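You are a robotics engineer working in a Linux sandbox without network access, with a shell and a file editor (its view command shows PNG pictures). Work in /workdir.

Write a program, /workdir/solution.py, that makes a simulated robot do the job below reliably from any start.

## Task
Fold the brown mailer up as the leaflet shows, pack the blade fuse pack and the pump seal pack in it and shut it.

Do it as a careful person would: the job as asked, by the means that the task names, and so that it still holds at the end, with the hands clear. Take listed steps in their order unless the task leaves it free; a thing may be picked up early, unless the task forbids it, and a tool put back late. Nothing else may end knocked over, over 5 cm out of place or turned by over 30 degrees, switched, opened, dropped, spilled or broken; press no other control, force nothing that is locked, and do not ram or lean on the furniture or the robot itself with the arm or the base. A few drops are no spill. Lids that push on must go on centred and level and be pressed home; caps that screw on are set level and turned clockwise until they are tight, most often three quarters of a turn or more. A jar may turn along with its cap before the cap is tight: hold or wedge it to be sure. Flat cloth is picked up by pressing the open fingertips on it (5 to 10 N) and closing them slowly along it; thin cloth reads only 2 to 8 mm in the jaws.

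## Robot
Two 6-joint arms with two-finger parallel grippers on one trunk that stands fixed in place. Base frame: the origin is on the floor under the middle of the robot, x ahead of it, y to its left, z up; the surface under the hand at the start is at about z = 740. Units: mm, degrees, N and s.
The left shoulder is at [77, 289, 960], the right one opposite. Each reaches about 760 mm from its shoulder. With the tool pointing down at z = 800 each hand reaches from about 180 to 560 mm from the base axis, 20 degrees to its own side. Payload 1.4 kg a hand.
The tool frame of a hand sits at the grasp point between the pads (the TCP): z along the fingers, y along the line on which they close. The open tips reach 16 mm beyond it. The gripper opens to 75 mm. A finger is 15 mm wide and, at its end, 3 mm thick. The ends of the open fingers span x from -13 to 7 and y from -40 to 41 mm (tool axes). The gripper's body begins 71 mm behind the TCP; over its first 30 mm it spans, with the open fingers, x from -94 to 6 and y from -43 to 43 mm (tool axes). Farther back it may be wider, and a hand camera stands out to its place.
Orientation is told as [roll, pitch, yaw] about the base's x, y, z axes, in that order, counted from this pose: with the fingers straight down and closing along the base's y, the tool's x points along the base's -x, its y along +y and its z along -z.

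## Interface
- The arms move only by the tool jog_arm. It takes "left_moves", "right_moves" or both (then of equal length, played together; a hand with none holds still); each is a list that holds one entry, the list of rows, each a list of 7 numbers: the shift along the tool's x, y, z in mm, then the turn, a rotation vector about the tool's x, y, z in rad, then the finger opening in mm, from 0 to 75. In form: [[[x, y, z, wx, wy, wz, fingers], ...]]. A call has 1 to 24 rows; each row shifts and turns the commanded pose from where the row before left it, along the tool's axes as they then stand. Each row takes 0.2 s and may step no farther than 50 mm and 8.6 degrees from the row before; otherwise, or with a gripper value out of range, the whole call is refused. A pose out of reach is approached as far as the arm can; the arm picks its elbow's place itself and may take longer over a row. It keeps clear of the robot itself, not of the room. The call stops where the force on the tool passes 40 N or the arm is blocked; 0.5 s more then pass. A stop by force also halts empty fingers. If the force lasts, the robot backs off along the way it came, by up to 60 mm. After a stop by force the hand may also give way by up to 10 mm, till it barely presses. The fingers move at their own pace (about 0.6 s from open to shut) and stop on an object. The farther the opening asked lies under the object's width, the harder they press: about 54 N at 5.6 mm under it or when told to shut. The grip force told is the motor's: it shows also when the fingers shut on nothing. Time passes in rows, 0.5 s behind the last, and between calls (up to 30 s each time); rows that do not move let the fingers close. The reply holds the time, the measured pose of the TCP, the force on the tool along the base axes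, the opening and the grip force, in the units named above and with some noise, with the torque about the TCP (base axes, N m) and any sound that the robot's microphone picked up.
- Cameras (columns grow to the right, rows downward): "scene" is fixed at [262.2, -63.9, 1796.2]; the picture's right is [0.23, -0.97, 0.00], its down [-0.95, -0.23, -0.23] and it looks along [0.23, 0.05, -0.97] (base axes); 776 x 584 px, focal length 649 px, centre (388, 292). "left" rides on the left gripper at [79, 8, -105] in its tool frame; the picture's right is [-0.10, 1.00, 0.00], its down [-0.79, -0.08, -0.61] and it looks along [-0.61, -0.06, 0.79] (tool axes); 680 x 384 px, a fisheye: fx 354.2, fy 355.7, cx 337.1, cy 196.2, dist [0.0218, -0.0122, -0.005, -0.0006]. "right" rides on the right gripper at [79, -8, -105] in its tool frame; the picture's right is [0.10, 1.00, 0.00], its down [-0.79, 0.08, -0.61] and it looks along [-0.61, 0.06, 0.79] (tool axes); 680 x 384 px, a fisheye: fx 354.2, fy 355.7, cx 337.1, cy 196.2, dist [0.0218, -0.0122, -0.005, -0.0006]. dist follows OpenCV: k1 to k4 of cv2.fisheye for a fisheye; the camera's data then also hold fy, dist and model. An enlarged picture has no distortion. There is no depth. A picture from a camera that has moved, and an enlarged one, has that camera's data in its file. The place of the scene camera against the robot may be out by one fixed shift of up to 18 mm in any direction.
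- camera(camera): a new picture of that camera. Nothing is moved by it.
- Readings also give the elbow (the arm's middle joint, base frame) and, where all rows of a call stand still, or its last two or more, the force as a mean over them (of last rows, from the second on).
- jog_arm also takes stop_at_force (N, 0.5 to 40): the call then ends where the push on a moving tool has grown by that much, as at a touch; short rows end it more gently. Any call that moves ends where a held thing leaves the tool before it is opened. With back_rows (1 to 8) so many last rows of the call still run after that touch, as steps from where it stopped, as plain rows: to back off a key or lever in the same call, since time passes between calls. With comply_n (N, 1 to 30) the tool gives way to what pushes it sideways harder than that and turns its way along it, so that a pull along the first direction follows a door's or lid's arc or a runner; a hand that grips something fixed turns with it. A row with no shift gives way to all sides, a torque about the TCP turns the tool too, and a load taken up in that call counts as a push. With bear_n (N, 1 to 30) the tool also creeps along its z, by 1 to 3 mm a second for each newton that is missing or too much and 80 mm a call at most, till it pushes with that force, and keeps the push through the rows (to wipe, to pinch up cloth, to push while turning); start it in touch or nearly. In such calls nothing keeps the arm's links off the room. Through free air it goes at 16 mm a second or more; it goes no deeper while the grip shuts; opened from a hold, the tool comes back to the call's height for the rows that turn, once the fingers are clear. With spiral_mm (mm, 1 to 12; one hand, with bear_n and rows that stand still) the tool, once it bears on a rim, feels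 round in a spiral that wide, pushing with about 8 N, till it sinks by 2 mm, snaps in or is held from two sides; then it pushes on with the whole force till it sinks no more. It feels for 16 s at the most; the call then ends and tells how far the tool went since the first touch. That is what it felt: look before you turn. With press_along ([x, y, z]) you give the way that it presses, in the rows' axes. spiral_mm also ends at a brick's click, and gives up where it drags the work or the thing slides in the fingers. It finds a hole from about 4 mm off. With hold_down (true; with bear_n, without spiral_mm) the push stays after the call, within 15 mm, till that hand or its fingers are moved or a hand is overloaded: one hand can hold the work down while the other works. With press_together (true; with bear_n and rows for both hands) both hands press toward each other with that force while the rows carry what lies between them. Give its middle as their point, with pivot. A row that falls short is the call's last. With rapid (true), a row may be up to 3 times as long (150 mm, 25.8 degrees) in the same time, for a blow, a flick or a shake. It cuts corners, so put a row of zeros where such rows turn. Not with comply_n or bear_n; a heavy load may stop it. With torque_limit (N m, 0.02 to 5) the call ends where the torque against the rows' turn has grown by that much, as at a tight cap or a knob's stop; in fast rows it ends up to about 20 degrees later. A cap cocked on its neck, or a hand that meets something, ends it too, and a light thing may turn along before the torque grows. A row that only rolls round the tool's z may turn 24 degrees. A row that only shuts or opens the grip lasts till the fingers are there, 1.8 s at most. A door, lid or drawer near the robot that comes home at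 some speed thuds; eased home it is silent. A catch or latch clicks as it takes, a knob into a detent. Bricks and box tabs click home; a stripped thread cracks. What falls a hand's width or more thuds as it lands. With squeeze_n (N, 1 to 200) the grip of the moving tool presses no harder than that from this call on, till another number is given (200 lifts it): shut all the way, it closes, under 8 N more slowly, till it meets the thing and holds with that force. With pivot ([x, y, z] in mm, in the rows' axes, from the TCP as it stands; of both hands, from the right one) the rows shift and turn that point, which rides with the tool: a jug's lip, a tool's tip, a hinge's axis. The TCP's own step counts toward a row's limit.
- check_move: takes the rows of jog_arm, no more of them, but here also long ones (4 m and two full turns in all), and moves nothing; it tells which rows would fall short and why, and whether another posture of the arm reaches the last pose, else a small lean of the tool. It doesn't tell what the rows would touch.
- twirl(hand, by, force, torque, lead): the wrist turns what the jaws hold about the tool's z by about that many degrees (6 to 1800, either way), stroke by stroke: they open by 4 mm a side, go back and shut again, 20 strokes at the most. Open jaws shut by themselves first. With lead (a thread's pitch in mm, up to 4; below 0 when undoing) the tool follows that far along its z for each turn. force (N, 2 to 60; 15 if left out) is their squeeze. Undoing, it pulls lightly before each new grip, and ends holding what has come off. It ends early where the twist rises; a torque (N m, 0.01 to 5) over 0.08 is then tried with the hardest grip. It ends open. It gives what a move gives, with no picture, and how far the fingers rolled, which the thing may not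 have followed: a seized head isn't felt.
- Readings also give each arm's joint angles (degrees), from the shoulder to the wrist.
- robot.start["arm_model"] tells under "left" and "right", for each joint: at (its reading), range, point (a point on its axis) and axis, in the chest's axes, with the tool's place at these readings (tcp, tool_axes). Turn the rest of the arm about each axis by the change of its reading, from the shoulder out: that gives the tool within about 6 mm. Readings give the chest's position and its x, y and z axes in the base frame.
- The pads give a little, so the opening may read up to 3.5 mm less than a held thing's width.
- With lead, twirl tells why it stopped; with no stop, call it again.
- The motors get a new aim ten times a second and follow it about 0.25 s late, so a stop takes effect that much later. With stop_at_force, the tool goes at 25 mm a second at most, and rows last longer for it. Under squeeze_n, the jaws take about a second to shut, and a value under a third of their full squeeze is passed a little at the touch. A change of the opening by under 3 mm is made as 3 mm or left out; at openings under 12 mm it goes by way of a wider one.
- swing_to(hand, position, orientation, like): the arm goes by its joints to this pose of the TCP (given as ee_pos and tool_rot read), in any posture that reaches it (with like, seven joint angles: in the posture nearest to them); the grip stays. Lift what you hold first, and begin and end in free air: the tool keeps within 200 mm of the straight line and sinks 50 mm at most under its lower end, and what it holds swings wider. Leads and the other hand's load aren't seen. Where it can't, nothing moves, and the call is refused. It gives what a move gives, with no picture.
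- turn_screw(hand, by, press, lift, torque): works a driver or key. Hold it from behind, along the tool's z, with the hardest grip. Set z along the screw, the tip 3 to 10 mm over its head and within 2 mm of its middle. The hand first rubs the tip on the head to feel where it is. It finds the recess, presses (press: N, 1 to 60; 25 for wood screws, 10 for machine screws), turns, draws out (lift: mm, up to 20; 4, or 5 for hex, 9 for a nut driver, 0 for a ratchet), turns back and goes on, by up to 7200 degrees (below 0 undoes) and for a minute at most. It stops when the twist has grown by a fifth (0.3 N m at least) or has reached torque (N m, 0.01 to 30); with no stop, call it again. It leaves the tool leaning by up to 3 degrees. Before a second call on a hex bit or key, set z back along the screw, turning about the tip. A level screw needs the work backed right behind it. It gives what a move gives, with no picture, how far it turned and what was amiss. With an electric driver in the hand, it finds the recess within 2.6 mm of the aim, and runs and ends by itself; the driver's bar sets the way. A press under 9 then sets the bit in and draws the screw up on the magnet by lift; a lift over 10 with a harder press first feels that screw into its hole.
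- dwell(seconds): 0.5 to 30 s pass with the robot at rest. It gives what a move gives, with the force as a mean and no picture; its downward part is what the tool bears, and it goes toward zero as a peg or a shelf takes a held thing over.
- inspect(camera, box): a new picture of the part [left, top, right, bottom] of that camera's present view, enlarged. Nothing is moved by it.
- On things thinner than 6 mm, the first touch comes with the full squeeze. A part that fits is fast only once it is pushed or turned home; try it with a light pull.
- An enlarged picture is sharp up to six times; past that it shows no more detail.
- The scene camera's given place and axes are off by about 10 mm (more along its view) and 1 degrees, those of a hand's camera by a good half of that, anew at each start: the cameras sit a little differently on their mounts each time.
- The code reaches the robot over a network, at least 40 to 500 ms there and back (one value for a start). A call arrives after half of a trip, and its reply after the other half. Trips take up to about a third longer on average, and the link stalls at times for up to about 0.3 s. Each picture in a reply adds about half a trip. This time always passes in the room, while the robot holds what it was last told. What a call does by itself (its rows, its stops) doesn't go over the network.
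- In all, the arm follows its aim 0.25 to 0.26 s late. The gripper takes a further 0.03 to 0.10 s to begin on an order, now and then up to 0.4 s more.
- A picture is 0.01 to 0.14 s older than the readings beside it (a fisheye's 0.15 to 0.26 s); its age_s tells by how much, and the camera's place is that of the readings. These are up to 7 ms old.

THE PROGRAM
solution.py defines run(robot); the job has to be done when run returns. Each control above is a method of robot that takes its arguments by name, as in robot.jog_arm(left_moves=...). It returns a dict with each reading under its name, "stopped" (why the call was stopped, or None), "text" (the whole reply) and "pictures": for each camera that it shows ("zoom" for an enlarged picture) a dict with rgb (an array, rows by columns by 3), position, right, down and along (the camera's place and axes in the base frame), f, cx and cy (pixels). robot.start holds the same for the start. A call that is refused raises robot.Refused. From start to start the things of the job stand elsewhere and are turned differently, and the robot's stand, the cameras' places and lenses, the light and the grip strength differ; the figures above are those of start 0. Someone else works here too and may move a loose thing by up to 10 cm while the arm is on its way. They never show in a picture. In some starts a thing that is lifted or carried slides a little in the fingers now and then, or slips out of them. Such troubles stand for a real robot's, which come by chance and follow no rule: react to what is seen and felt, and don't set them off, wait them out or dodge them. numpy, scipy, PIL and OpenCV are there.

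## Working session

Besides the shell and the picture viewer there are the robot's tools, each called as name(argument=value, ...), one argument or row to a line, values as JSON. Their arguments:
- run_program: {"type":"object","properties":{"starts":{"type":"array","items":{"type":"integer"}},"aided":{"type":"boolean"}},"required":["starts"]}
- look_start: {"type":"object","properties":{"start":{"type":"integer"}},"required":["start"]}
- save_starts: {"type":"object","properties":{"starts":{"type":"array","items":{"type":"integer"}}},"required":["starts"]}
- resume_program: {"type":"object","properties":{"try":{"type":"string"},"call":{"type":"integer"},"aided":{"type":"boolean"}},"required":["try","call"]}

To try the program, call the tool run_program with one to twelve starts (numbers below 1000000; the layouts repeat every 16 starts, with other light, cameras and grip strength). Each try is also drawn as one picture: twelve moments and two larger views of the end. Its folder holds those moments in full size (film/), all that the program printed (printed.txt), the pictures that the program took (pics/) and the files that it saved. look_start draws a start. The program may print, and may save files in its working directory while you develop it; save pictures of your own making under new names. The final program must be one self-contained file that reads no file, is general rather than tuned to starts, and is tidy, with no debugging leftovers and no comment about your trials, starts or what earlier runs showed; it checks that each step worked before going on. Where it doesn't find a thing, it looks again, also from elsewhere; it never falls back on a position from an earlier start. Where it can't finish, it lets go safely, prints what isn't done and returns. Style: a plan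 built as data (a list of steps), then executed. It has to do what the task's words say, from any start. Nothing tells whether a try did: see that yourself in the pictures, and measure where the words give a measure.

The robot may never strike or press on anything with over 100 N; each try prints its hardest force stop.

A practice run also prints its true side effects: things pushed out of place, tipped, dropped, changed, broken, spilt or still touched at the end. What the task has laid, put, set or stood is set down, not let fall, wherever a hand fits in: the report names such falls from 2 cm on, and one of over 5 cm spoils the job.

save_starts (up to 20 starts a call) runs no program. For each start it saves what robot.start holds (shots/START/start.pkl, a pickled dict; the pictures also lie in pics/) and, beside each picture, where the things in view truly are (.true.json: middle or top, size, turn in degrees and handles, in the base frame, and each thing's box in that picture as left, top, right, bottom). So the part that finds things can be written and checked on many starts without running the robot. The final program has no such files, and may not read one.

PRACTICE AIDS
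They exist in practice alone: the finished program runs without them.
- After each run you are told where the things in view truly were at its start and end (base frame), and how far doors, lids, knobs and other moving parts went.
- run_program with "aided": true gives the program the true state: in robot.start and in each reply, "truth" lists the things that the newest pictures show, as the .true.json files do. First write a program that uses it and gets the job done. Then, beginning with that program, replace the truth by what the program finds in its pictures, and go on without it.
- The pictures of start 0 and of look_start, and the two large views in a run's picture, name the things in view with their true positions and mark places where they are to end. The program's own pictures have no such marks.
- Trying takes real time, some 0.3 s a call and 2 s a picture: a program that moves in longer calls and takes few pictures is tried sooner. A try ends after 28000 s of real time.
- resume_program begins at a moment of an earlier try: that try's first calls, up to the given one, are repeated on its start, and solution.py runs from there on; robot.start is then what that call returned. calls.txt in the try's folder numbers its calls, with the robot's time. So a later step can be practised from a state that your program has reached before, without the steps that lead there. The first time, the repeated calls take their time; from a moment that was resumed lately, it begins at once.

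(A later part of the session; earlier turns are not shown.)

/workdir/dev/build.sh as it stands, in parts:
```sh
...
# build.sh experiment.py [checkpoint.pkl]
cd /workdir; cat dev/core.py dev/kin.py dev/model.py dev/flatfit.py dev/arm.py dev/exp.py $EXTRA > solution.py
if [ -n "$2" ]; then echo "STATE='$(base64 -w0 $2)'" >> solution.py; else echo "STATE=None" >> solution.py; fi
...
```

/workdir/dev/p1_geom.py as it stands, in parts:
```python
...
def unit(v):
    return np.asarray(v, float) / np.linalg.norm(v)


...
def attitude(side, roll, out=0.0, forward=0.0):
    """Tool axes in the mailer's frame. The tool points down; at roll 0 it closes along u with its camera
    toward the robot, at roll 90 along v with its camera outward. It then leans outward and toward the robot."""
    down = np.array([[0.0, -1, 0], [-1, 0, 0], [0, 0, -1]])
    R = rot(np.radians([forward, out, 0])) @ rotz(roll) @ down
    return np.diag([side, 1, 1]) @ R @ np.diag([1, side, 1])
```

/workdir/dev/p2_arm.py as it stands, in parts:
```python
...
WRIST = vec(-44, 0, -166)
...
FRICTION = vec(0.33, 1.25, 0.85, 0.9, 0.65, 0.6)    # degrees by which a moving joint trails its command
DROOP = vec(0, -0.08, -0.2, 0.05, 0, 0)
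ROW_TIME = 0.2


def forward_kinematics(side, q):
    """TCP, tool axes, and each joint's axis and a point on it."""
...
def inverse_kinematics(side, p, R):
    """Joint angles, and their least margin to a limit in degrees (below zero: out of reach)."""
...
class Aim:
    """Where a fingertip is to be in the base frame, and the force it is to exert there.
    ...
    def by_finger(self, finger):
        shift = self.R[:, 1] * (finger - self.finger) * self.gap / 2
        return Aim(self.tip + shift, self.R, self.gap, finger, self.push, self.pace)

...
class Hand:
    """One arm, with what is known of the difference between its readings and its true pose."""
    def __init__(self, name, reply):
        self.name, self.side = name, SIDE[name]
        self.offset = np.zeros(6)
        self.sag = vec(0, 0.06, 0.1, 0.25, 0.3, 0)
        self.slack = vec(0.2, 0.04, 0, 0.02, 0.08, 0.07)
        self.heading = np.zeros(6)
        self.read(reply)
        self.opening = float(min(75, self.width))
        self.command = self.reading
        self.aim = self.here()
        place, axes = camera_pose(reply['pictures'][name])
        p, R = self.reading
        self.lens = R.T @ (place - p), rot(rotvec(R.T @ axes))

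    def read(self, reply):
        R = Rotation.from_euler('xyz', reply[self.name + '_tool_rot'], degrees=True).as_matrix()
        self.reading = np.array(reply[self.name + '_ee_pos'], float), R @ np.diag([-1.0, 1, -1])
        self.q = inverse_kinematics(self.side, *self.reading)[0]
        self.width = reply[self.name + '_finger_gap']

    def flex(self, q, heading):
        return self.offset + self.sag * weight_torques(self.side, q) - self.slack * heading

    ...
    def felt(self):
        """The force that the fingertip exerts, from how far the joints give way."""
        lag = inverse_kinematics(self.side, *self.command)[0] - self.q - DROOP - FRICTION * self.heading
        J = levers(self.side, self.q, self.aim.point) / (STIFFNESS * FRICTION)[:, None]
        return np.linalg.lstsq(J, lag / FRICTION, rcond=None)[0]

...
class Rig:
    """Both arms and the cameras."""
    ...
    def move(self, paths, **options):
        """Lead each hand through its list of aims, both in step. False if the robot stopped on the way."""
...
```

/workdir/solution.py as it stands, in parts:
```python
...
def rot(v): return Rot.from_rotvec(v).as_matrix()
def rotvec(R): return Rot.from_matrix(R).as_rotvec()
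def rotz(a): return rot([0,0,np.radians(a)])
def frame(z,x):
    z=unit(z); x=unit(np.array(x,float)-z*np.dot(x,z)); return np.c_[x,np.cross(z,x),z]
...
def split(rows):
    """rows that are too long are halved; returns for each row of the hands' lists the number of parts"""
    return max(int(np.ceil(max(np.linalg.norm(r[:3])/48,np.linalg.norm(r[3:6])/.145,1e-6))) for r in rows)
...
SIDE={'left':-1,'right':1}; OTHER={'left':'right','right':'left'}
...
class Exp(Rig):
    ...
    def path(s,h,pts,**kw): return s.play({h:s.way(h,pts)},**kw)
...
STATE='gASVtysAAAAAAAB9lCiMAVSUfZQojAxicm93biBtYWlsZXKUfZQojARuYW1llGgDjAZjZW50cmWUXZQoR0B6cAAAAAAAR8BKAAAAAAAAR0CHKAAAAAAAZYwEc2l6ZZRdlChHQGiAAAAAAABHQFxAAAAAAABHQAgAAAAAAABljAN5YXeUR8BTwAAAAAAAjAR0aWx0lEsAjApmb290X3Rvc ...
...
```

View /tmp/l.png

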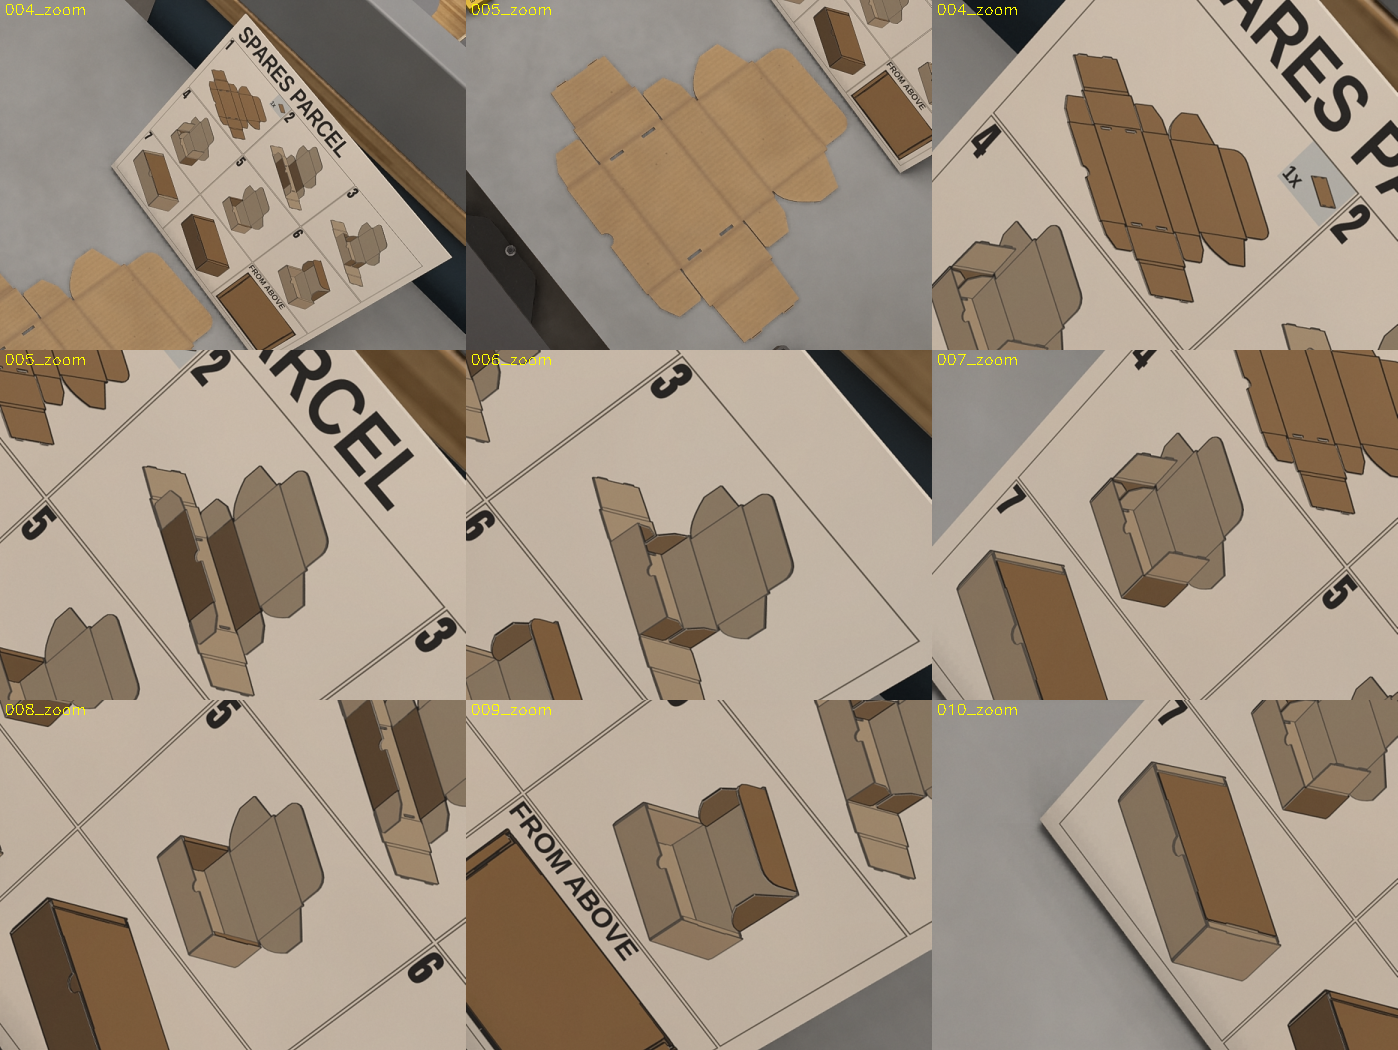

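```bash
cd /workdir && cat > dev/p3_mailer.py <<'EOF'


# ---------------------------------------------------------------- the mailer

CARD = 2.7


def mirrored(outline):
    return [(-u, v) for u, v in outline[::-1]]


def symmetric(half):
    return half + mirrored(half)


def lay_out_panels():
    """name: (parent, a point on the crease, the crease's axis, the outline when flat)."""
    ear = [(95, 59.6), (143.5, 59.6), (147.6, 63.8), (147.6, 101.3), (122.8, 115.5), (95, 117.4)]
    panels = {
        'floor': (None, None, None, symmetric([(98.3, -56.5), (98.3, 56.5)])),
        'front': ('floor', (0, -56.5), (-1, 0), symmetric(
            [(0, -108.7), (5.7, -110.2), (9.5, -114.2), (11.5, -119.5), (95.8, -119.5), (95.8, -56.5)])[:-1]),
        'back': ('floor', (0, 56.5), (1, 0), symmetric([(95.8, 56.5), (95.8, 120)])),
        'lid': ('back', (0, 119.6), (1, 0), symmetric([(87.8, 119.6), (87.8, 229.2)])),
        'tuck': ('lid', (0, 229.2), (1, 0), symmetric(
            [(82.2, 229.2), (82.2, 263.6), (80.8, 270.5), (75.5, 278.4), (68.5, 282.9), (61.5, 284.4)])),
    }
    flaps = (
        ('front ear', 'front', 95, [(u, -v) for u, v in ear[::-1]]),
        ('back ear', 'back', 95, ear),
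        ('wing', 'lid', 86.8, [(86.8, 121.8), (96.2, 123), (104, 126.2), (113.2, 132.5), (123, 142.2), (132.4, 154.2),
                               (140.8, 168), (140.8, 202.8), (86.8, 222.4)]),
        ('outer', 'floor', 98.3, [(98.3, -56.7), (104.5, -58.2), (162.3, -58.2), (162.3, 58.2), (104.5, 58.2),
                                  (98.3, 56.7)]),
        ('top', 'outer', 161.3, [(161.3, -54), (168.1, -54), (168.1, 54), (161.3, 54)]),
        ('inner', 'top', 168.1, [(168.1, -53.8), (229.7, -50.8), (229.7, -41), (232.6, -38.4), (232.6, -20.8),
                                 (229.7, -18), (229.7, 18), (232.6, 20.8), (232.6, 38.4), (229.7, 41), (229.7, 50.8),
                                 (168.1, 53.8)]),
    )
    for name, side in SIDE.items():
        for flap, parent, crease, outline in flaps:
            panels[f'{name} {flap}'] = (parent if parent in panels else f'{name} {parent}', (crease * side, 0),
                                        (0, -side), outline if side > 0 else mirrored(outline))
    return panels


PANELS = lay_out_panels()


def panel_frames(angles):
    """For each panel the turn and shift that take it from the flat blank to where these crease angles put it."""
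    frames = {'floor': (np.eye(3), np.zeros(3))}
    for name, (parent, point, axis, _) in PANELS.items():
        if parent:
            R, t = frames[parent]
            fold, crease = rot(np.radians(angles.get(name, 0)) * vec(*axis, 0)), vec(*point, CARD / 2)
            frames[name] = R @ fold, t + R @ (crease - fold @ crease)
    return frames


# ---------------------------------------------------------------- cameras

def camera_pose(picture):
    return np.array(picture['position'], float), np.c_[picture['right'], picture['down'], picture['along']]


def project(picture, points):
    """Pixels of points given in the camera's frame."""
    x, y, z = np.moveaxis(points, -1, 0)
    if picture.get('model') == 'fisheye':
        radius = np.hypot(x, y) + 1e-9
        angle = np.arctan2(radius, z)
        scale = angle * np.polyval([*picture['dist'][::-1], 1], np.minimum(angle, 1.3) ** 2) / radius
    else:
        scale = 1 / np.maximum(z, 1e-3)
    return np.stack([picture['cx'] + picture['f'] * x * scale,
                     picture['cy'] + picture.get('fy', picture['f']) * y * scale], -1)
EOF
cat > dev/p4_vision.py <<'EOF'


# ---------------------------------------------------------------- seeing the flat blank

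def flat_rim():
    """Points on the outline of the flat blank, and the outward direction at each."""
    outlines = [np.float32(panel[3]) for panel in PANELS.values()]
    points, normals = [], []
    for outline in outlines:
        for a, b in zip(outline, np.roll(outline, -1, 0)):
            length = np.linalg.norm(b - a)
            out, count = vec(b[1] - a[1], a[0] - b[0]) / length, int(np.ceil(length / 5))
            for t in (np.arange(count) + 0.5) / count if length > 4 else ():
                p = a + (b - a) * t
                if all(cv2.pointPolygonTest(other, tuple(map(float, p + out * d)), False) < 0
                       for other in outlines for d in (2, 5, 9)):
                    points.append([*p, CARD])
                    normals.append([*out, 0])
    return np.array(points), np.array(normals)


RIM, RIM_OUT = flat_rim()


def fit_flat(picture, place, axes):
    """Refine a camera's pose in the mailer's frame on the flat blank's outline; also the count of points that fit."""
    image = cv2.GaussianBlur(picture['rgb'].astype('f'), (0, 0), 0.7)
    brown, light = image[..., 0] - image[..., 2], image.mean(2)
    for reach in (45, 30, 18, 10, 6, 4, 3):
        seen = project(picture, (RIM - place) @ axes)
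        along = project(picture, (RIM + np.cross(UP, RIM_OUT) - place) @ axes) - seen
        out = np.c_[-along[:, 1], along[:, 0]] / np.linalg.norm(along, axis=1, keepdims=True)
        steps = np.arange(-reach - 5, reach + 5.1, 0.5)
        x, y = np.moveaxis((seen[:, None] + steps[:, None] * out[:, None]).astype('f'), -1, 0)
        colour, lit = cv2.remap(brown, x, y, 1, borderValue=np.nan), cv2.remap(light, x, y, 1) > 70
        drop = np.nan_to_num((colour[:, 8:-12] - colour[:, 12:-8]) * lit[:, 20:] * lit[:, :-20])
        steps = steps[10:-10]
        best = np.argmax(drop * (1 - 0.3 * np.abs(steps) / reach), 1)
        found = np.flatnonzero((drop[np.arange(len(best)), best] > 10) & (best > 0) & (best < len(steps) - 1))
        if len(found) < 30:
            return place, axes, 0
        a, b, c = (drop[found, best[found] + k] for k in (-1, 0, 1))
        shift = steps[best[found]] + 0.25 * np.clip((a - c) / (a - 2 * b + c - 1e-6), -1, 1)
        edge = seen[found] + out[found] * shift[:, None]

        def misfit(z):
            moved = project(picture, (RIM[found] - place - z[:3]) @ rot(z[3:] / 150) @ axes)
            return np.r_[((moved - edge) * out[found]).sum(1), z * 0.01 * reach]

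        fit = least_squares(misfit, np.zeros(6), loss='cauchy', f_scale=reach / 5)
        place, axes = place + fit.x[:3], rot(fit.x[3:] / 150) @ axes
    errors = np.abs(fit.fun[:-6])
    return place, axes, int((errors < 1).sum()) if np.median(errors) < 0.4 else 0


def finger_tips(images, count):
    """Pixels of the fingertips: the tops of what is dark in all of these pictures."""
    left, top, zoom = 170, 90, 4
    light = np.max([image.mean(2) for image in images], 0)[top:230, left:520].astype('f')
    light = cv2.resize(cv2.GaussianBlur(light, (0, 0), 0.6), None, fx=zoom, fy=zoom, interpolation=cv2.INTER_CUBIC)
    level = cv2.threshold(np.clip(light, 0, 255).astype(np.uint8), 0, 255, cv2.THRESH_OTSU)[0]
    _, labels, stats, _ = cv2.connectedComponentsWithStats((light < level).astype(np.uint8))
    tips = []
    for label in 1 + np.argsort(-stats[1:, 4])[:count]:
        y, x = np.nonzero(labels == label)
        end = (y >= y.min() + zoom) & (y <= y.min() + 3 * zoom)
        tips.append([(x[end].mean() + 0.5) / zoom - 0.5 + left, (y.min() + 0.5) / zoom - 0.5 + top])
    return np.array(sorted(tips))


def calibrate(hands, views, tips, origin, yaw):
    """Fit each arm's joint errors and camera mount, and the blank's pose, to views of the blank.
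    views: for each hand a list of (joint angles, heading, camera place and axes in the blank's frame)."""
    corners = np.array([[6.5, -39, 16], [6.5, 39, 16], [6.5, 0, 16]])
    spread = np.r_[1, 1.5, 1.5, 2.5, 2, 3, [8] * 3, [0.5] * 3, 0.08, 0.12, 0.3, 0.5, 0.08]
    usual = np.array([np.r_[np.zeros(6), hand.mount[0], np.zeros(3), SAG[1:5], SLACK[0]] for hand in hands])
    tip = vec(1, 0, 16)

    def adopt(z):
        for hand, x in zip(hands, z[3:].reshape(len(hands), -1)):
            hand.offset, hand.lens = x[:6], (x[6:9], rot(np.radians(x[9:12])) @ hand.mount[1])
            hand.sag, hand.slack = np.r_[0, x[12:16], 0], np.r_[x[16], SLACK[1:]]

    def misfit(z):
        adopt(z)
        M, errors = rotz(z[2]), []
        for hand in hands:
            for q, heading, place, axes in views[hand.name]:
                p, R = forward_kinematics(hand.side, q + hand.flex(q, heading))[:2]
                seen = M @ axes @ hand.lens[1].T
                errors += [p + R @ tip - vec(*z[:2], TABLE) - M @ place - seen @ (tip - hand.lens[0]),
                           3 * np.degrees(rotvec(R @ seen.T))]
        for hand in hands:
            picture, pixels = tips[hand.name]
            errors.append(2 * (project(picture, (corners - hand.lens[0]) @ hand.lens[1]) - pixels).ravel())
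        return np.concatenate(errors + [(0.5 * (z[3:].reshape(usual.shape) - usual) / spread).ravel()])

    fit = least_squares(misfit, np.r_[origin[:2], yaw, usual.ravel()], loss='soft_l1', f_scale=1.5)
    adopt(fit.x)
    for hand in hands:
        hand.aim = hand.here()
    error = np.sqrt(np.mean(fit.fun[:6 * sum(map(len, views.values()))] ** 2))
    return vec(*fit.x[:2], TABLE), fit.x[2], error
EOF
python3 - <<'EOF'
import re
p='/workdir/dev/p2_arm.py'; s=open(p).read()
s=s.replace("""DROOP = vec(0, -0.08, -0.2, 0.05, 0, 0)
""","""DROOP = vec(0, -0.08, -0.2, 0.05, 0, 0)
SAG = vec(0, 0.06, 0.1, 0.25, 0.3, 0)               # degrees per N m that the readings do not show
SLACK = vec(0.2, 0.04, 0, 0.02, 0.08, 0.07)
""")
s=s.replace("""        self.offset = np.zeros(6)
        self.sag = vec(0, 0.06, 0.1, 0.25, 0.3, 0)
        self.slack = vec(0.2, 0.04, 0, 0.02, 0.08, 0.07)
        self.heading = np.zeros(6)
""","""        self.offset, self.sag, self.slack, self.heading = np.zeros(6), SAG, SLACK, np.zeros(6)
""")
s=s.replace("self.lens = R.T @ (place - p), rot(rotvec(R.T @ axes))","self.lens = self.mount = R.T @ (place - p), rot(rotvec(R.T @ axes))")
open(p,'w').write(s)
EOF
cat > dev/p5_base.py <<'EOF'


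# ---------------------------------------------------------------- moves in the mailer's frame

class Way:
    """A hand's path in the mailer's frame, given as for the right hand. What a waypoint omits stays as it was."""

    def __init__(self, job, name):
        self.name, self.hand, self.aims = name, job.rig.hands[name], []
        self.origin, self.M = job.origin, rotz(job.yaw)
        self.flip = vec(self.hand.side, 1, 1)

    def local(self, aim):
        return self.flip * (self.M.T @ (aim.tip - self.origin))

    def tip(self, finger=None):
        """Where the fingertip has really got to."""
        return self.local(self.hand.here(self.hand.aim.finger if finger is None else finger * self.hand.side))

    def force(self):
        return self.flip * (self.M.T @ self.hand.felt())

    def to(self, tip=None, lean=None, gap=None, finger=None, push=None, pace=None, by=(0, 0, 0)):
        last = self.aims[-1] if self.aims else self.hand.aim
        last = last.by_finger(last.finger if finger is None else finger * self.hand.side)
        tip = (self.local(last) if tip is None else np.array(tip, float)) + by
        self.aims.append(Aim(self.origin + self.M @ (self.flip * tip),
                             last.R if lean is None else self.M @ attitude(self.hand.side, *lean),
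                             last.gap if gap is None else gap, last.finger,
                             last.push if push is None else self.M @ (self.flip * push), pace or last.pace))
        return self


FAST, STEADY, SLOW, CREEP = 200, 60, 25, 12    # mm/s
NONE = (0, 0, 0)
SURVEY = (    # fingertip, lean and opening for the views that calibrate an arm
    ((60, -20, 110), (0, 0, 0), 75), ((30, 10, 70), (-78, 11, 0), 75), ((130, 60, 70), (-25, 42, 8), 75),
    ((150, -10, 60), (78, 45, 0), 0), ((100, -60, 60), (62, 20, 26), 0), ((70, 60, 80), (0, 9, 38), 0),
    ((30, 20, 60), (125, 35, 5), 0), ((60, 40, 90), (22, 11, -11), 75))


class Bench:
    """The hands, what is known of the mailer, and the moves that many steps share."""

    def __init__(self, robot):
        self.rig = Rig(robot)
        self.origin, self.yaw, self.angles = None, None, {}

    def way(self, name):
        return Way(self, name)

    def run(self, *ways, **options):
        paths = {way.name: way.aims for way in ways}
        for way in ways:
            way.aims = []
        return self.rig.move(paths, **options)

    def park(self, *names):
        paths = {}
        for name in names:
            hand = self.rig.hands[name]
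            above = vec(*hand.aim.tip[:2], max(hand.aim.tip[2], TABLE + 150))
            paths[name] = [Aim(above, hand.aim.R, hand.aim.gap, hand.aim.finger, pace=FAST),
                           Aim((280, -430 * hand.side, TABLE + 185), rotz(-90 - 25 * hand.side) @ attitude(hand.side, 0),
                               hand.aim.gap, pace=FAST)]
        self.rig.move(paths)

    def survey(self):
        """Look at the flat blank from many sides with each hand, and calibrate the arms on it."""
        views, tips = {}, {}
        M = rotz(self.yaw)
        for name, hand in self.rig.hands.items():
            self.park(OTHER[name])
            views[name], images = [], {0: [], 75: []}
            for tip, lean, gap in SURVEY:
                aim = Aim(self.origin + rotz(-90) @ (vec(hand.side, 1, 1) * tip), rotz(-90) @ attitude(hand.side, *lean),
                          gap, pace=FAST)
                aim.tip[0] = max(aim.tip[0], aim.tip[0] + 230 - (aim.tcp + aim.R @ WRIST)[0])
                if inverse_kinematics(hand.side, aim.tcp, aim.R)[1] < 5:
                    continue
                self.rig.move({name: [aim] * 4})
                picture = self.rig.picture(name)
                place, axes = hand.camera()
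                place, axes, count = fit_flat(picture, M.T @ (place - self.origin), M.T @ axes)
                images[gap].append(picture.pop('rgb'))
                if count > 80:
                    views[name].append((hand.q, hand.heading, place, axes))
            tips[name] = picture, np.r_[finger_tips(images[75], 2), finger_tips(images[0], 1)]
        self.origin, self.yaw, error = calibrate(list(self.rig.hands.values()), views, tips, self.origin, self.yaw)
        print('survey', [len(v) for v in views.values()], round(error, 2))

    def press(self, way, spot, lean, force=22, gap=0, finger=0, height=50):
        """Set a fingertip down on the card and bear on it."""
        spot = vec(*spot, 0)
        way.to(spot + UP * height, lean, gap, finger, NONE, FAST).to(spot + UP * 10, pace=STEADY).to(spot, pace=SLOW)
        self.run(way)
        self.run(way.to(way.tip() - UP * 2, push=-UP * force))

    def release(self, way, height=60):
        way.to(way.tip(), push=-UP * 2).to(by=UP * 8, push=NONE, pace=SLOW).to(by=UP * (height - 8), pace=FAST)
        self.run(way)
EOF
cat > dev/dbg.py <<'EOF'


# ======================= development only
import pickle, base64, sys
np.set_printoptions(precision=1, suppress=True, linewidth=200)
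TN = {'front wall': 'front', 'back wall': 'back', 'tuck flap': 'tuck', 'lid': 'lid'}
for _n in SIDE:
    TN.update({f'{_n} front ear': f'{_n} front ear', f'{_n} back ear': f'{_n} back ear', f'{_n} outer wall': f'{_n} outer',
               f'{_n} wall top': f'{_n} top', f'{_n} inner wall': f'{_n} inner', f'{_n} lid wing': f'{_n} wing'})
def short(n): return {'front': 'F', 'back': 'B', 'lid': 'lid', 'tuck': 'tk'}.get(n) or (('e' + n.split()[1][0].upper()) if 'ear' in n else n.split()[1][0]) + n[0].upper()
class Spy:
    def __init__(s, robot, n=0):
        s._r, s.n, s.start, s.Refused, s.T, s.ang, s.seen = robot, n, robot.start, robot.Refused, {}, {}, []
        s.upd(robot.start)
    def upd(s, r):
        s.time = r.get('time', getattr(s, 'time', 0))
        if r.get('truth') is not None:
            s.seen = []
            for t in r['truth']:
                s.T[t['name']] = t
                if 'now' in t and t['name'][13:] in TN: s.ang[TN[t['name'][13:]]] = t['now']; s.seen.append(TN[t['name'][13:]])
    def __getattr__(s, k):
        f = getattr(s._r, k)
        def g(**a):
            r = f(**a); s.n += 1; s.upd(r)
            if k != 'camera' and k != 'inspect':
                for l in r['text'].split('\n'):
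                    if l and not l.startswith(('time', 'left_', 'right_', 'chest', 'left joints', 'right joints', 'stops so far')): print(f'  >>#{s.n}', l[:170])
            return r
        return g
def gripper_cloud(gap):
    P = []; L = []
    for z in (16, 12, 8, 4, 0, -5, -10, -15, -21, -28, -35, -42, -50, -56):
        t = np.interp(-z, [-16, 0, 15, 28, 42, 56], [2, 5, 9, 16, 26, 26]); x0 = np.interp(-z, [-16, 25, 40, 50], [-5, -43, -62, -94])
        for x in np.linspace(x0, 6.5, int((6.5 - x0) / 7) + 2):
            for s in (-1, 1):
                for y in (0, t): P.append([x, s * (gap / 2 + y), z]); L.append('tip' if z > -1 else 'finger')
    def box(x0, x1, y0, y1, z0, z1, name):
        for x in np.linspace(x0, x1, int((x1 - x0) / 11) + 2):
            for y in np.linspace(y0, y1, int((y1 - y0) / 11) + 2):
                for z in np.linspace(z0, z1, int((z1 - z0) / 11) + 2):
                    if x in (x0, x1) or y in (y0, y1) or z in (z0, z1): P.append([x, y, z]); L.append(name)
    box(-94, 6, -43, 43, -85, -56, 'body'); box(77, 97, -12, 12, -125, -98, 'cam'); box(-15, 77, -5, 5, -127, -117, 'stalk')
    for z in np.linspace(-200, -85, 10):
        for a in np.arange(0, 360, 24): P.append([-44 + 31 * cos(a), 31 * sin(a), z]); L.append('wrist')
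    return np.array(P), np.array(L)
_CL = {}
def cloud(aim):
    g = int(round(aim.gap / 3) * 3)
    if g not in _CL: _CL[g] = gripper_cloud(g)
    return aim.tcp + _CL[g][0] @ aim.R.T, _CL[g][1]
def check_aims(rig, paths):
    from scipy.spatial import cKDTree
    worst = {}
    def note(k, v, txt):
        if k not in worst or v < worst[k][0]: worst[k] = (v, txt)
    for k in range(max(map(len, paths.values()))):
        A = {n: (paths[n][min(k, len(paths[n]) - 1)] if n in paths else rig.hands[n].aim) for n in SIDE}
        C = {n: cloud(a) for n, a in A.items()}
        for n in paths:
            a = A[n]; q, m = inverse_kinematics(SIDE[n], a.tcp, a.R); wr = a.tcp + a.R @ WRIST
            if m < 3 or not 15 < q[4] < 165: note(n + ' ik', m, f'wp{k} q={q}')
            if wr[0] < 205 and wr[2] < 985: note(n + ' chest', wr[0], f'wp{k} wrist={wr}')
            P, L = C[n]; h = np.where(L == 'tip', 99, P[:, 2] - TABLE - (L != 'finger') * 4); i = h.argmin()
            if h[i] < 1: note(n + ' table', h[i], f'wp{k} {L[i]}')
        d, j = cKDTree(C['left'][0]).query(C['right'][0]); i = d.argmin()
        if d[i] < 14: note('hands', d[i], f"wp{k} R {C['right'][1][i]} L {C['left'][1][j[i]]}")
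    for k, (v, txt) in worst.items(): print(f'  !! {k} {v:.0f} {txt}')
_move = Rig.move
def _checked(s, paths, **o):
    check_aims(s, paths); return _move(s, paths, **o)
Rig.move = _checked
def begin(robot, cls):
    if STATE is None:
        J = cls(Spy(robot)); return J
    d = pickle.loads(base64.b64decode(STATE)); J = cls.__new__(cls); J.__dict__.update(d['job'])
    J.rig = Rig.__new__(Rig); J.rig.heard = ''; J.rig.robot = Spy(robot, d['n']); J.rig.hands = {}
    S = J.rig.robot; S.T = {**d['T'], **S.T}; S.ang = {**d['ang'], **S.ang}
    for n, v in d['hands'].items():
        h = J.rig.hands[n] = Hand.__new__(Hand); h.__dict__.update(v); h.aim = Aim(**v['aim'])
    return J
def save(J, name):
    S = J.rig.robot
    d = dict(job={k: v for k, v in J.__dict__.items() if k != 'rig'}, n=S.n, T=S.T, ang=S.ang,
             hands={n: {**h.__dict__, 'aim': h.aim.__dict__} for n, h in J.rig.hands.items()})
    pickle.dump(d, open(f'ck_{name}.pkl', 'wb')); print('CK', name, 'call', S.n, f't={S.time:.0f}')
def true_frame(J):
    m = J.rig.robot.T['brown mailer']; J.origin, J.yaw = vec(*m['centre'][:2], TABLE), m['yaw']
def st(J, tag, hands='', pic=''):
    S = J.rig.robot; seen = set(S.seen)
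    for c in pic.split(): J.rig.picture(c); seen |= set(S.seen)
    m = S.T.get('brown mailer'); out = ''
    for n in hands.split():
        w = J.way(n); out += f' {n[0]}{w.tip()} e{w.tip() - w.local(w.hand.aim)} f{w.force()} g{w.hand.width:.0f}'
    a = ' '.join(f"{short(n)}={S.ang[n]:.0f}" for n in PANELS if n in seen and abs(S.ang[n]) > 0.5)
    M = '' if not m else f"M {m['centre'][0]:.0f} {m['centre'][1]:.0f} {m['yaw']:.0f}" + (f" tilt{m['tilt']}" if m['tilt'] else '')
    print(f'#{S.n} {tag} | {a} | {M} |{out}')
def ang(J, n): return J.rig.robot.ang.get(n, 0)
EOF
cat > dev/mk.sh <<'EOF'
#!/bin/bash
# mk.sh experiment.py [checkpoint.pkl]
cd /workdir; cat dev/p[0-9]_*.py dev/dbg.py > solution.py
if [ -n "$2" ]; then echo "STATE='$(base64 -w0 $2)'" >> solution.py; else echo "STATE=None" >> solution.py; fi
cat $1 >> solution.py; python3 -m py_compile solution.py
EOF
chmod +x dev/mk.sh
cat > dev/fake.py <<'EOF'
"""kinematic dry run of solution.py: python3 dev/fake.py [start]"""
import sys,pickle,json,numpy as np,os
sys.path.insert(0,'/workdir'); os.makedirs('/tmp/fake',exist_ok=True); os.chdir('/tmp/fake')
import solution as S
from scipy.spatial.transform import Rotation as Rot
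class Fake:
    class Refused(Exception): pass
    def __init__(s,n):
        s.start=pickle.load(open(f'/workdir/shots/{n}/start.pkl','rb')); s.start['truth']=json.load(open([f'/workdir/shots/{n}/pics/'+f for f in os.listdir(f'/workdir/shots/{n}/pics') if 'scene' in f and 'true' in f][0]))['things']
        s.P={h:[np.array(s.start[h+'_ee_pos']),Rot.from_euler('xyz',s.start[h+'_tool_rot'],degrees=True).as_matrix()@np.diag([-1.,1,-1]),75] for h in S.SIDE}; s.t=0
        if S.STATE:
            d=pickle.loads(S.base64.b64decode(S.STATE)); s.start['truth']=None
            for h in S.SIDE: s.P[h]=[*d['hands'][h]['command'],d['hands'][h]['opening']]
    def reply(s):
        r=dict(text='',stopped=None,time=s.t)
        for h,(p,R,g) in s.P.items():
            r[h+'_ee_pos']=p; r[h+'_tool_rot']=Rot.from_matrix(R@np.diag([-1.,1,-1])).as_euler('xyz',degrees=True); r[h+'_finger_gap']=g
        return r
    def jog_arm(s,**k):
        for h in S.SIDE:
            for r in k.get(h+'_moves',[[]])[0]:
                assert np.linalg.norm(r[:3])<50 and np.linalg.norm(r[3:6])<.15 and 0<=r[6]<=75
                p,R,_=s.P[h]; s.P[h]=[p+R@r[:3],R@S.rot(r[3:6]),r[6]]
        s.t+=.7+.2*len((k.get('left_moves') or k.get('right_moves'))[0]); return s.reply()
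    def dwell(s,seconds): s.t+=seconds; return s.reply()
    def camera(s,camera): return dict(pictures={camera:dict(s.start['pictures'][camera])})
S.FAKE=True
def here(self,finger=0): return self.aim.by_finger(finger)
S.Hand.here=here
S.Bench.survey_=S.Bench.survey
if not os.environ.get('SURVEY'): S.Bench.survey=lambda s:None
else: S.calibrate=lambda h,v,t,o,y:(o,y,0); S.fit_flat=lambda p,a,b:(a,b,100); S.finger_tips=lambda i,c:np.zeros((c,2))
S.run(Fake(int(sys.argv[1]) if sys.argv[1:] else 12))
EOF
cat > dev/x1.py <<'EOF'
def run(robot):
    J=begin(robot,Bench); true_frame(J); J.survey(); st(J,'cal'); print(J.origin,J.yaw); save(J,'cal')
EOF
dev/mk.sh dev/x1.py; for n in 0 1 8 9 11 13 14; do echo s$n; SURVEY=1 python3 dev/fake.py $n; done
```

```text
s0
s1
s8
s9
s11
s13
s14Traceback (most recent call last):
  File "/workdir/dev/fake.py", line 33, in <module>
    S.run(Fake(int(sys.argv[1]) if sys.argv[1:] else 12))
    ~~~~~^^^^^^^^^^^^^^^^^^^^^^^^^^^^^^^^^^^^^^^^^^^^^^^^
  File "/workdir/solution.py", line 663, in run
    J=begin(robot,Bench); true_frame(J); J.survey(); st(J,'cal'); print(J.origin,J.yaw); save(J,'cal')
  File "/workdir/solution.py", line 637, in begin
    J = cls(Spy(robot)); return J
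  File "/workdir/solution.py", line 507, in __init__
    self.rig = Rig(robot)
               ~~~^^^^^^^
  File "/workdir/solution.py", line 241, in __init__
    self.hands = {name: Hand(name, robot.start) for name in SIDE}
                        ~~~~^^^^^^^^^^^^^^^^^^^
  File "/workdir/solution.py", line 175, in __init__
    self.aim = self.here()
               ~~~~~~~~~^^
  File "/workdir/dev/fake.py", line 28, in here
    def here(self,finger=0): return self.aim.by_finger(finger)
                                    ^^^^^^^^
AttributeError: 'Hand' object has no attribute 'aim'
Traceback (most recent call last):
  File "/workdir/dev/fake.py", line 33, in <module>
    S.run(Fake(int(sys.argv[1]) if sys.argv[1:] else 12))
    ~~~~~^^^^^^^^^^^^^^^^^^^^^^^^^^^^^^^^^^^^^^^^^^^^^^^^
  File "/workdir/solution.py", line 663, in run
    J=begin(robot,Bench); true_frame(J); J.survey(); st(J,'cal'); print(J.origin,J.yaw); save(J,'cal')
  File "/workdir/solution.py", line 637, in begin
    J = cls(Spy(robot)); return J
  File "/workdir/solution.py", line 507, in __init__
    self.rig = Rig(robot)
               ~~~^^^^^^^
  File "/workdir/solution.py", line 241, in __init__
    self.hands = {name: Hand(name, robot.start) for name in SIDE}
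                        ~~~~^^^^^^^^^^^^^^^^^^^
  File "/workdir/solution.py", line 175, in __init__
    self.aim = self.here()
               ~~~~~~~~~^^
  File "/workdir/dev/fake.py", line 28, in here
    def here(self,finger=0): return self.aim.by_finger(finger)
                                    ^^^^^^^^
AttributeError: 'Hand' object has no attribute 'aim'
Traceback (most recent call last):
  File "/workdir/dev/fake.py", line 33, in <module>
    S.run(Fake(int(sys.argv[1]) if sys.argv[1:] else 12))
    ~~~~~^^^^^^^^^^^^^^^^^^^^^^^^^^^^^^^^^^^^^^^^^^^^^^^^
  File "/workdir/solution.py", line 663, in run
    J=begin(robot,Bench); true_frame(J); J.survey(); st(J,'cal'); print(J.origin,J.yaw); save(J,'cal')
  File "/workdir/solution.py", line 637, in begin
    J = cls(Spy(robot)); return J
  File "/workdir/solution.py", line 507, in __init__
    self.rig = Rig(robot)
               ~~~^^^^^^^
  File "/workdir/solution.py", line 241, in __init__
    self.hands = {name: Hand(name, robot.start) for name in SIDE}
                        ~~~~^^^^^^^^^^^^^^^^^^^
  File "/workdir/solution.py", line 175, in __init__
    self.aim = self.here()
               ~~~~~~~~~^^
  File "/workdir/dev/fake.py", line 28, in here
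    def here(self,finger=0): return self.aim.by_finger(finger)
                                    ^^^^^^^^
AttributeError: 'Hand' object has no attribute 'aim'
Traceback (most recent call last):
  File "/workdir/dev/fake.py", line 33, in <module>
    S.run(Fake(int(sys.argv[1]) if sys.argv[1:] else 12))
    ~~~~~^^^^^^^^^^^^^^^^^^^^^^^^^^^^^^^^^^^^^^^^^^^^^^^^
  File "/workdir/solution.py", line 663, in run
    J=begin(robot,Bench); true_frame(J); J.survey(); st(J,'cal'); print(J.origin,J.yaw); save(J,'cal')
  File "/workdir/solution.py", line 637, in begin
    J = cls(Spy(robot)); return J
  File "/workdir/solution.py", line 507, in __init__
    self.rig = Rig(robot)
               ~~~^^^^^^^
  File "/workdir/solution.py", line 241, in __init__
    self.hands = {name: Hand(name, robot.start) for name in SIDE}
                        ~~~~^^^^^^^^^^^^^^^^^^^
  File "/workdir/solution.py", line 175, in __init__
    self.aim = self.here()
               ~~~~~~~~~^^
  File "/workdir/dev/fake.py", line 28, in here
    def here(self,finger=0): return self.aim.by_finger(finger)
                                    ^^^^^^^^
AttributeError: 'Hand' object has no attribute 'aim'
Traceback (most recent call last):
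  File "/workdir/dev/fake.py", line 33, in <module>
    S.run(Fake(int(sys.argv[1]) if sys.argv[1:] else 12))
    ~~~~~^^^^^^^^^^^^^^^^^^^^^^^^^^^^^^^^^^^^^^^^^^^^^^^^
  File "/workdir/solution.py", line 663, in run
    J=begin(robot,Bench); true_frame(J); J.survey(); st(J,'cal'); print(J.origin,J.yaw); save(J,'cal')
  File "/workdir/solution.py", line 637, in begin
    J = cls(Spy(robot)); return J
  File "/workdir/solution.py", line 507, in __init__
    self.rig = Rig(robot)
               ~~~^^^^^^^
  File "/workdir/solution.py", line 241, in __init__
    self.hands = {name: Hand(name, robot.start) for name in SIDE}
                        ~~~~^^^^^^^^^^^^^^^^^^^
  File "/workdir/solution.py", line 175, in __init__
    self.aim = self.here()
               ~~~~~~~~~^^
  File "/workdir/dev/fake.py", line 28, in here
    def here(self,finger=0): return self.aim.by_finger(finger)
                                    ^^^^^^^^
AttributeError: 'Hand' object has no attribute 'aim'
Traceback (most recent call last):
  File "/workdir/dev/fake.py", line 33, in <module>
    S.run(Fake(int(sys.argv[1]) if sys.argv[1:] else 12))
    ~~~~~^^^^^^^^^^^^^^^^^^^^^^^^^^^^^^^^^^^^^^^^^^^^^^^^
  File "/workdir/solution.py", line 663, in run
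    J=begin(robot,Bench); true_frame(J); J.survey(); st(J,'cal'); print(J.origin,J.yaw); save(J,'cal')
  File "/workdir/solution.py", line 637, in begin
    J = cls(Spy(robot)); return J
  File "/workdir/solution.py", line 507, in __init__
    self.rig = Rig(robot)
               ~~~^^^^^^^
  File "/workdir/solution.py", line 241, in __init__
    self.hands = {name: Hand(name, robot.start) for name in SIDE}
                        ~~~~^^^^^^^^^^^^^^^^^^^
  File "/workdir/solution.py", line 175, in __init__
    self.aim = self.here()
               ~~~~~~~~~^^
  File "/workdir/dev/fake.py", line 28, in here
    def here(self,finger=0): return self.aim.by_finger(finger)
                                    ^^^^^^^^
AttributeError: 'Hand' object has no attribute 'aim'
Traceback (most recent call last):
  File "/workdir/dev/fake.py", line 33, in <module>
    S.run(Fake(int(sys.argv[1]) if sys.argv[1:] else 12))
    ~~~~~^^^^^^^^^^^^^^^^^^^^^^^^^^^^^^^^^^^^^^^^^^^^^^^^
  File "/workdir/solution.py", line 663, in run
    J=begin(robot,Bench); true_frame(J); J.survey(); st(J,'cal'); print(J.origin,J.yaw); save(J,'cal')
  File "/workdir/solution.py", line 637, in begin
    J = cls(Spy(robot)); return J
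  File "/workdir/solution.py", line 507, in __init__
    self.rig = Rig(robot)
               ~~~^^^^^^^
  File "/workdir/solution.py", line 241, in __init__
    self.hands = {name: Hand(name, robot.start) for name in SIDE}
                        ~~~~^^^^^^^^^^^^^^^^^^^
  File "/workdir/solution.py", line 175, in __init__
    self.aim = self.here()
               ~~~~~~~~~^^
  File "/workdir/dev/fake.py", line 28, in here
    def here(self,finger=0): return self.aim.by_finger(finger)
                                    ^^^^^^^^
AttributeError: 'Hand' object has no attribute 'aim'
```

```bash
cd /workdir && sed -i 's/^def here(self,finger=0): return self.aim.by_finger(finger)/_here=S.Hand.here\ndef here(self,finger=0): return self.aim.by_finger(finger) if hasattr(self,"aim") else _here(self,finger)/' dev/fake.py
cat >> dev/p5_base.py <<'EOF'

    def drag(self, origin, yaw):
        """Slide the flat blank to this pose under a fingertip of each hand."""
        spot, force = vec(80, -35, CARD), 8
        ways = [self.way(name) for name in SIDE]
        for way in ways:
            way.to(spot + UP * 60, (0, 0, 0), 0, 0, NONE, FAST).aims[-1].R = rotz(-90) @ attitude(way.hand.side, 0, 20, 8)
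            way.to(spot + UP * 8, pace=STEADY).to(spot - UP * 3, pace=SLOW)
        self.run(*ways)
        self.run(*[way.to(way.tip() - UP * 2, push=-UP * force) for way in ways])
        spots = {way.name: way.flip * way.tip() for way in ways}
        paths = {name: [] for name in SIDE}
        for t in np.linspace(0, 1, 9)[1:]:
            middle = self.origin + (origin - self.origin) * vec(min(1, 2 * t), t, 0)
            for name, path in paths.items():
                last = path[-1] if path else self.rig.hands[name].aim
                tip = middle + rotz(self.yaw + t * (yaw - self.yaw)) @ spots[name] - UP * 2
                path.append(Aim(tip, last.R, 0, 0, force * (0.4 * unit(tip - last.tip) - UP), STEADY))
        self.rig.move(paths)
        for _ in range(3):
            aims = {}
            for name, hand in self.rig.hands.items():
                short = (paths[name][-1].tip - hand.here().tip) * vec(1, 1, 0)
                aims[name] = [Aim(hand.aim.tip + short, hand.aim.R, 0, 0, hand.aim.push, SLOW)]
            self.rig.move(aims)
        self.origin, self.yaw = origin, yaw
        ways = [self.way(name) for name in SIDE]
        for way in ways:
            way.to(way.tip() - UP * 2, push=-UP * force).to(push=NONE).to(by=UP * 10, pace=SLOW).to(by=UP * 70, pace=FAST)
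        self.run(*ways)
EOF
cat > dev/x1.py <<'EOF'
EDGE={0:225,1:200,2:265,3:295,4:165,5:275,6:170,7:335,8:250,9:265,10:175,11:145,12:230,13:180,14:145,15:225}
ST=[(402,-40),(437,-188),(451,-157),(467,-24),(360,-90),(414,-7),(321,-76),(473,-67),(468,72),(486,45),(333,-35),(297,18),(423,-52),(287,-42),(311,-129),(413,-31)]
def setup(J):
    true_frame(J); k=np.argmin(np.linalg.norm(np.array(ST)-J.origin[:2],axis=1)); J.survey(); print(J.origin,J.yaw)
    J.drag(vec(max(365,EDGE[k]+60),0,TABLE),-90); st(J,'dragged','','left'); true_frame(J); J.survey(); print(J.origin,J.yaw); save(J,'cal')
def run(robot):
    J=begin(robot,Bench); setup(J)
EOF
dev/mk.sh dev/x1.py; for n in 0 1 7 8 9 11 13 14; do echo s$n; SURVEY=1 python3 dev/fake.py $n 2>&1 | grep -E '!!|rror' ; done
```

```text
s0
s1
s7
s8
s9
s11
s13
s14
```

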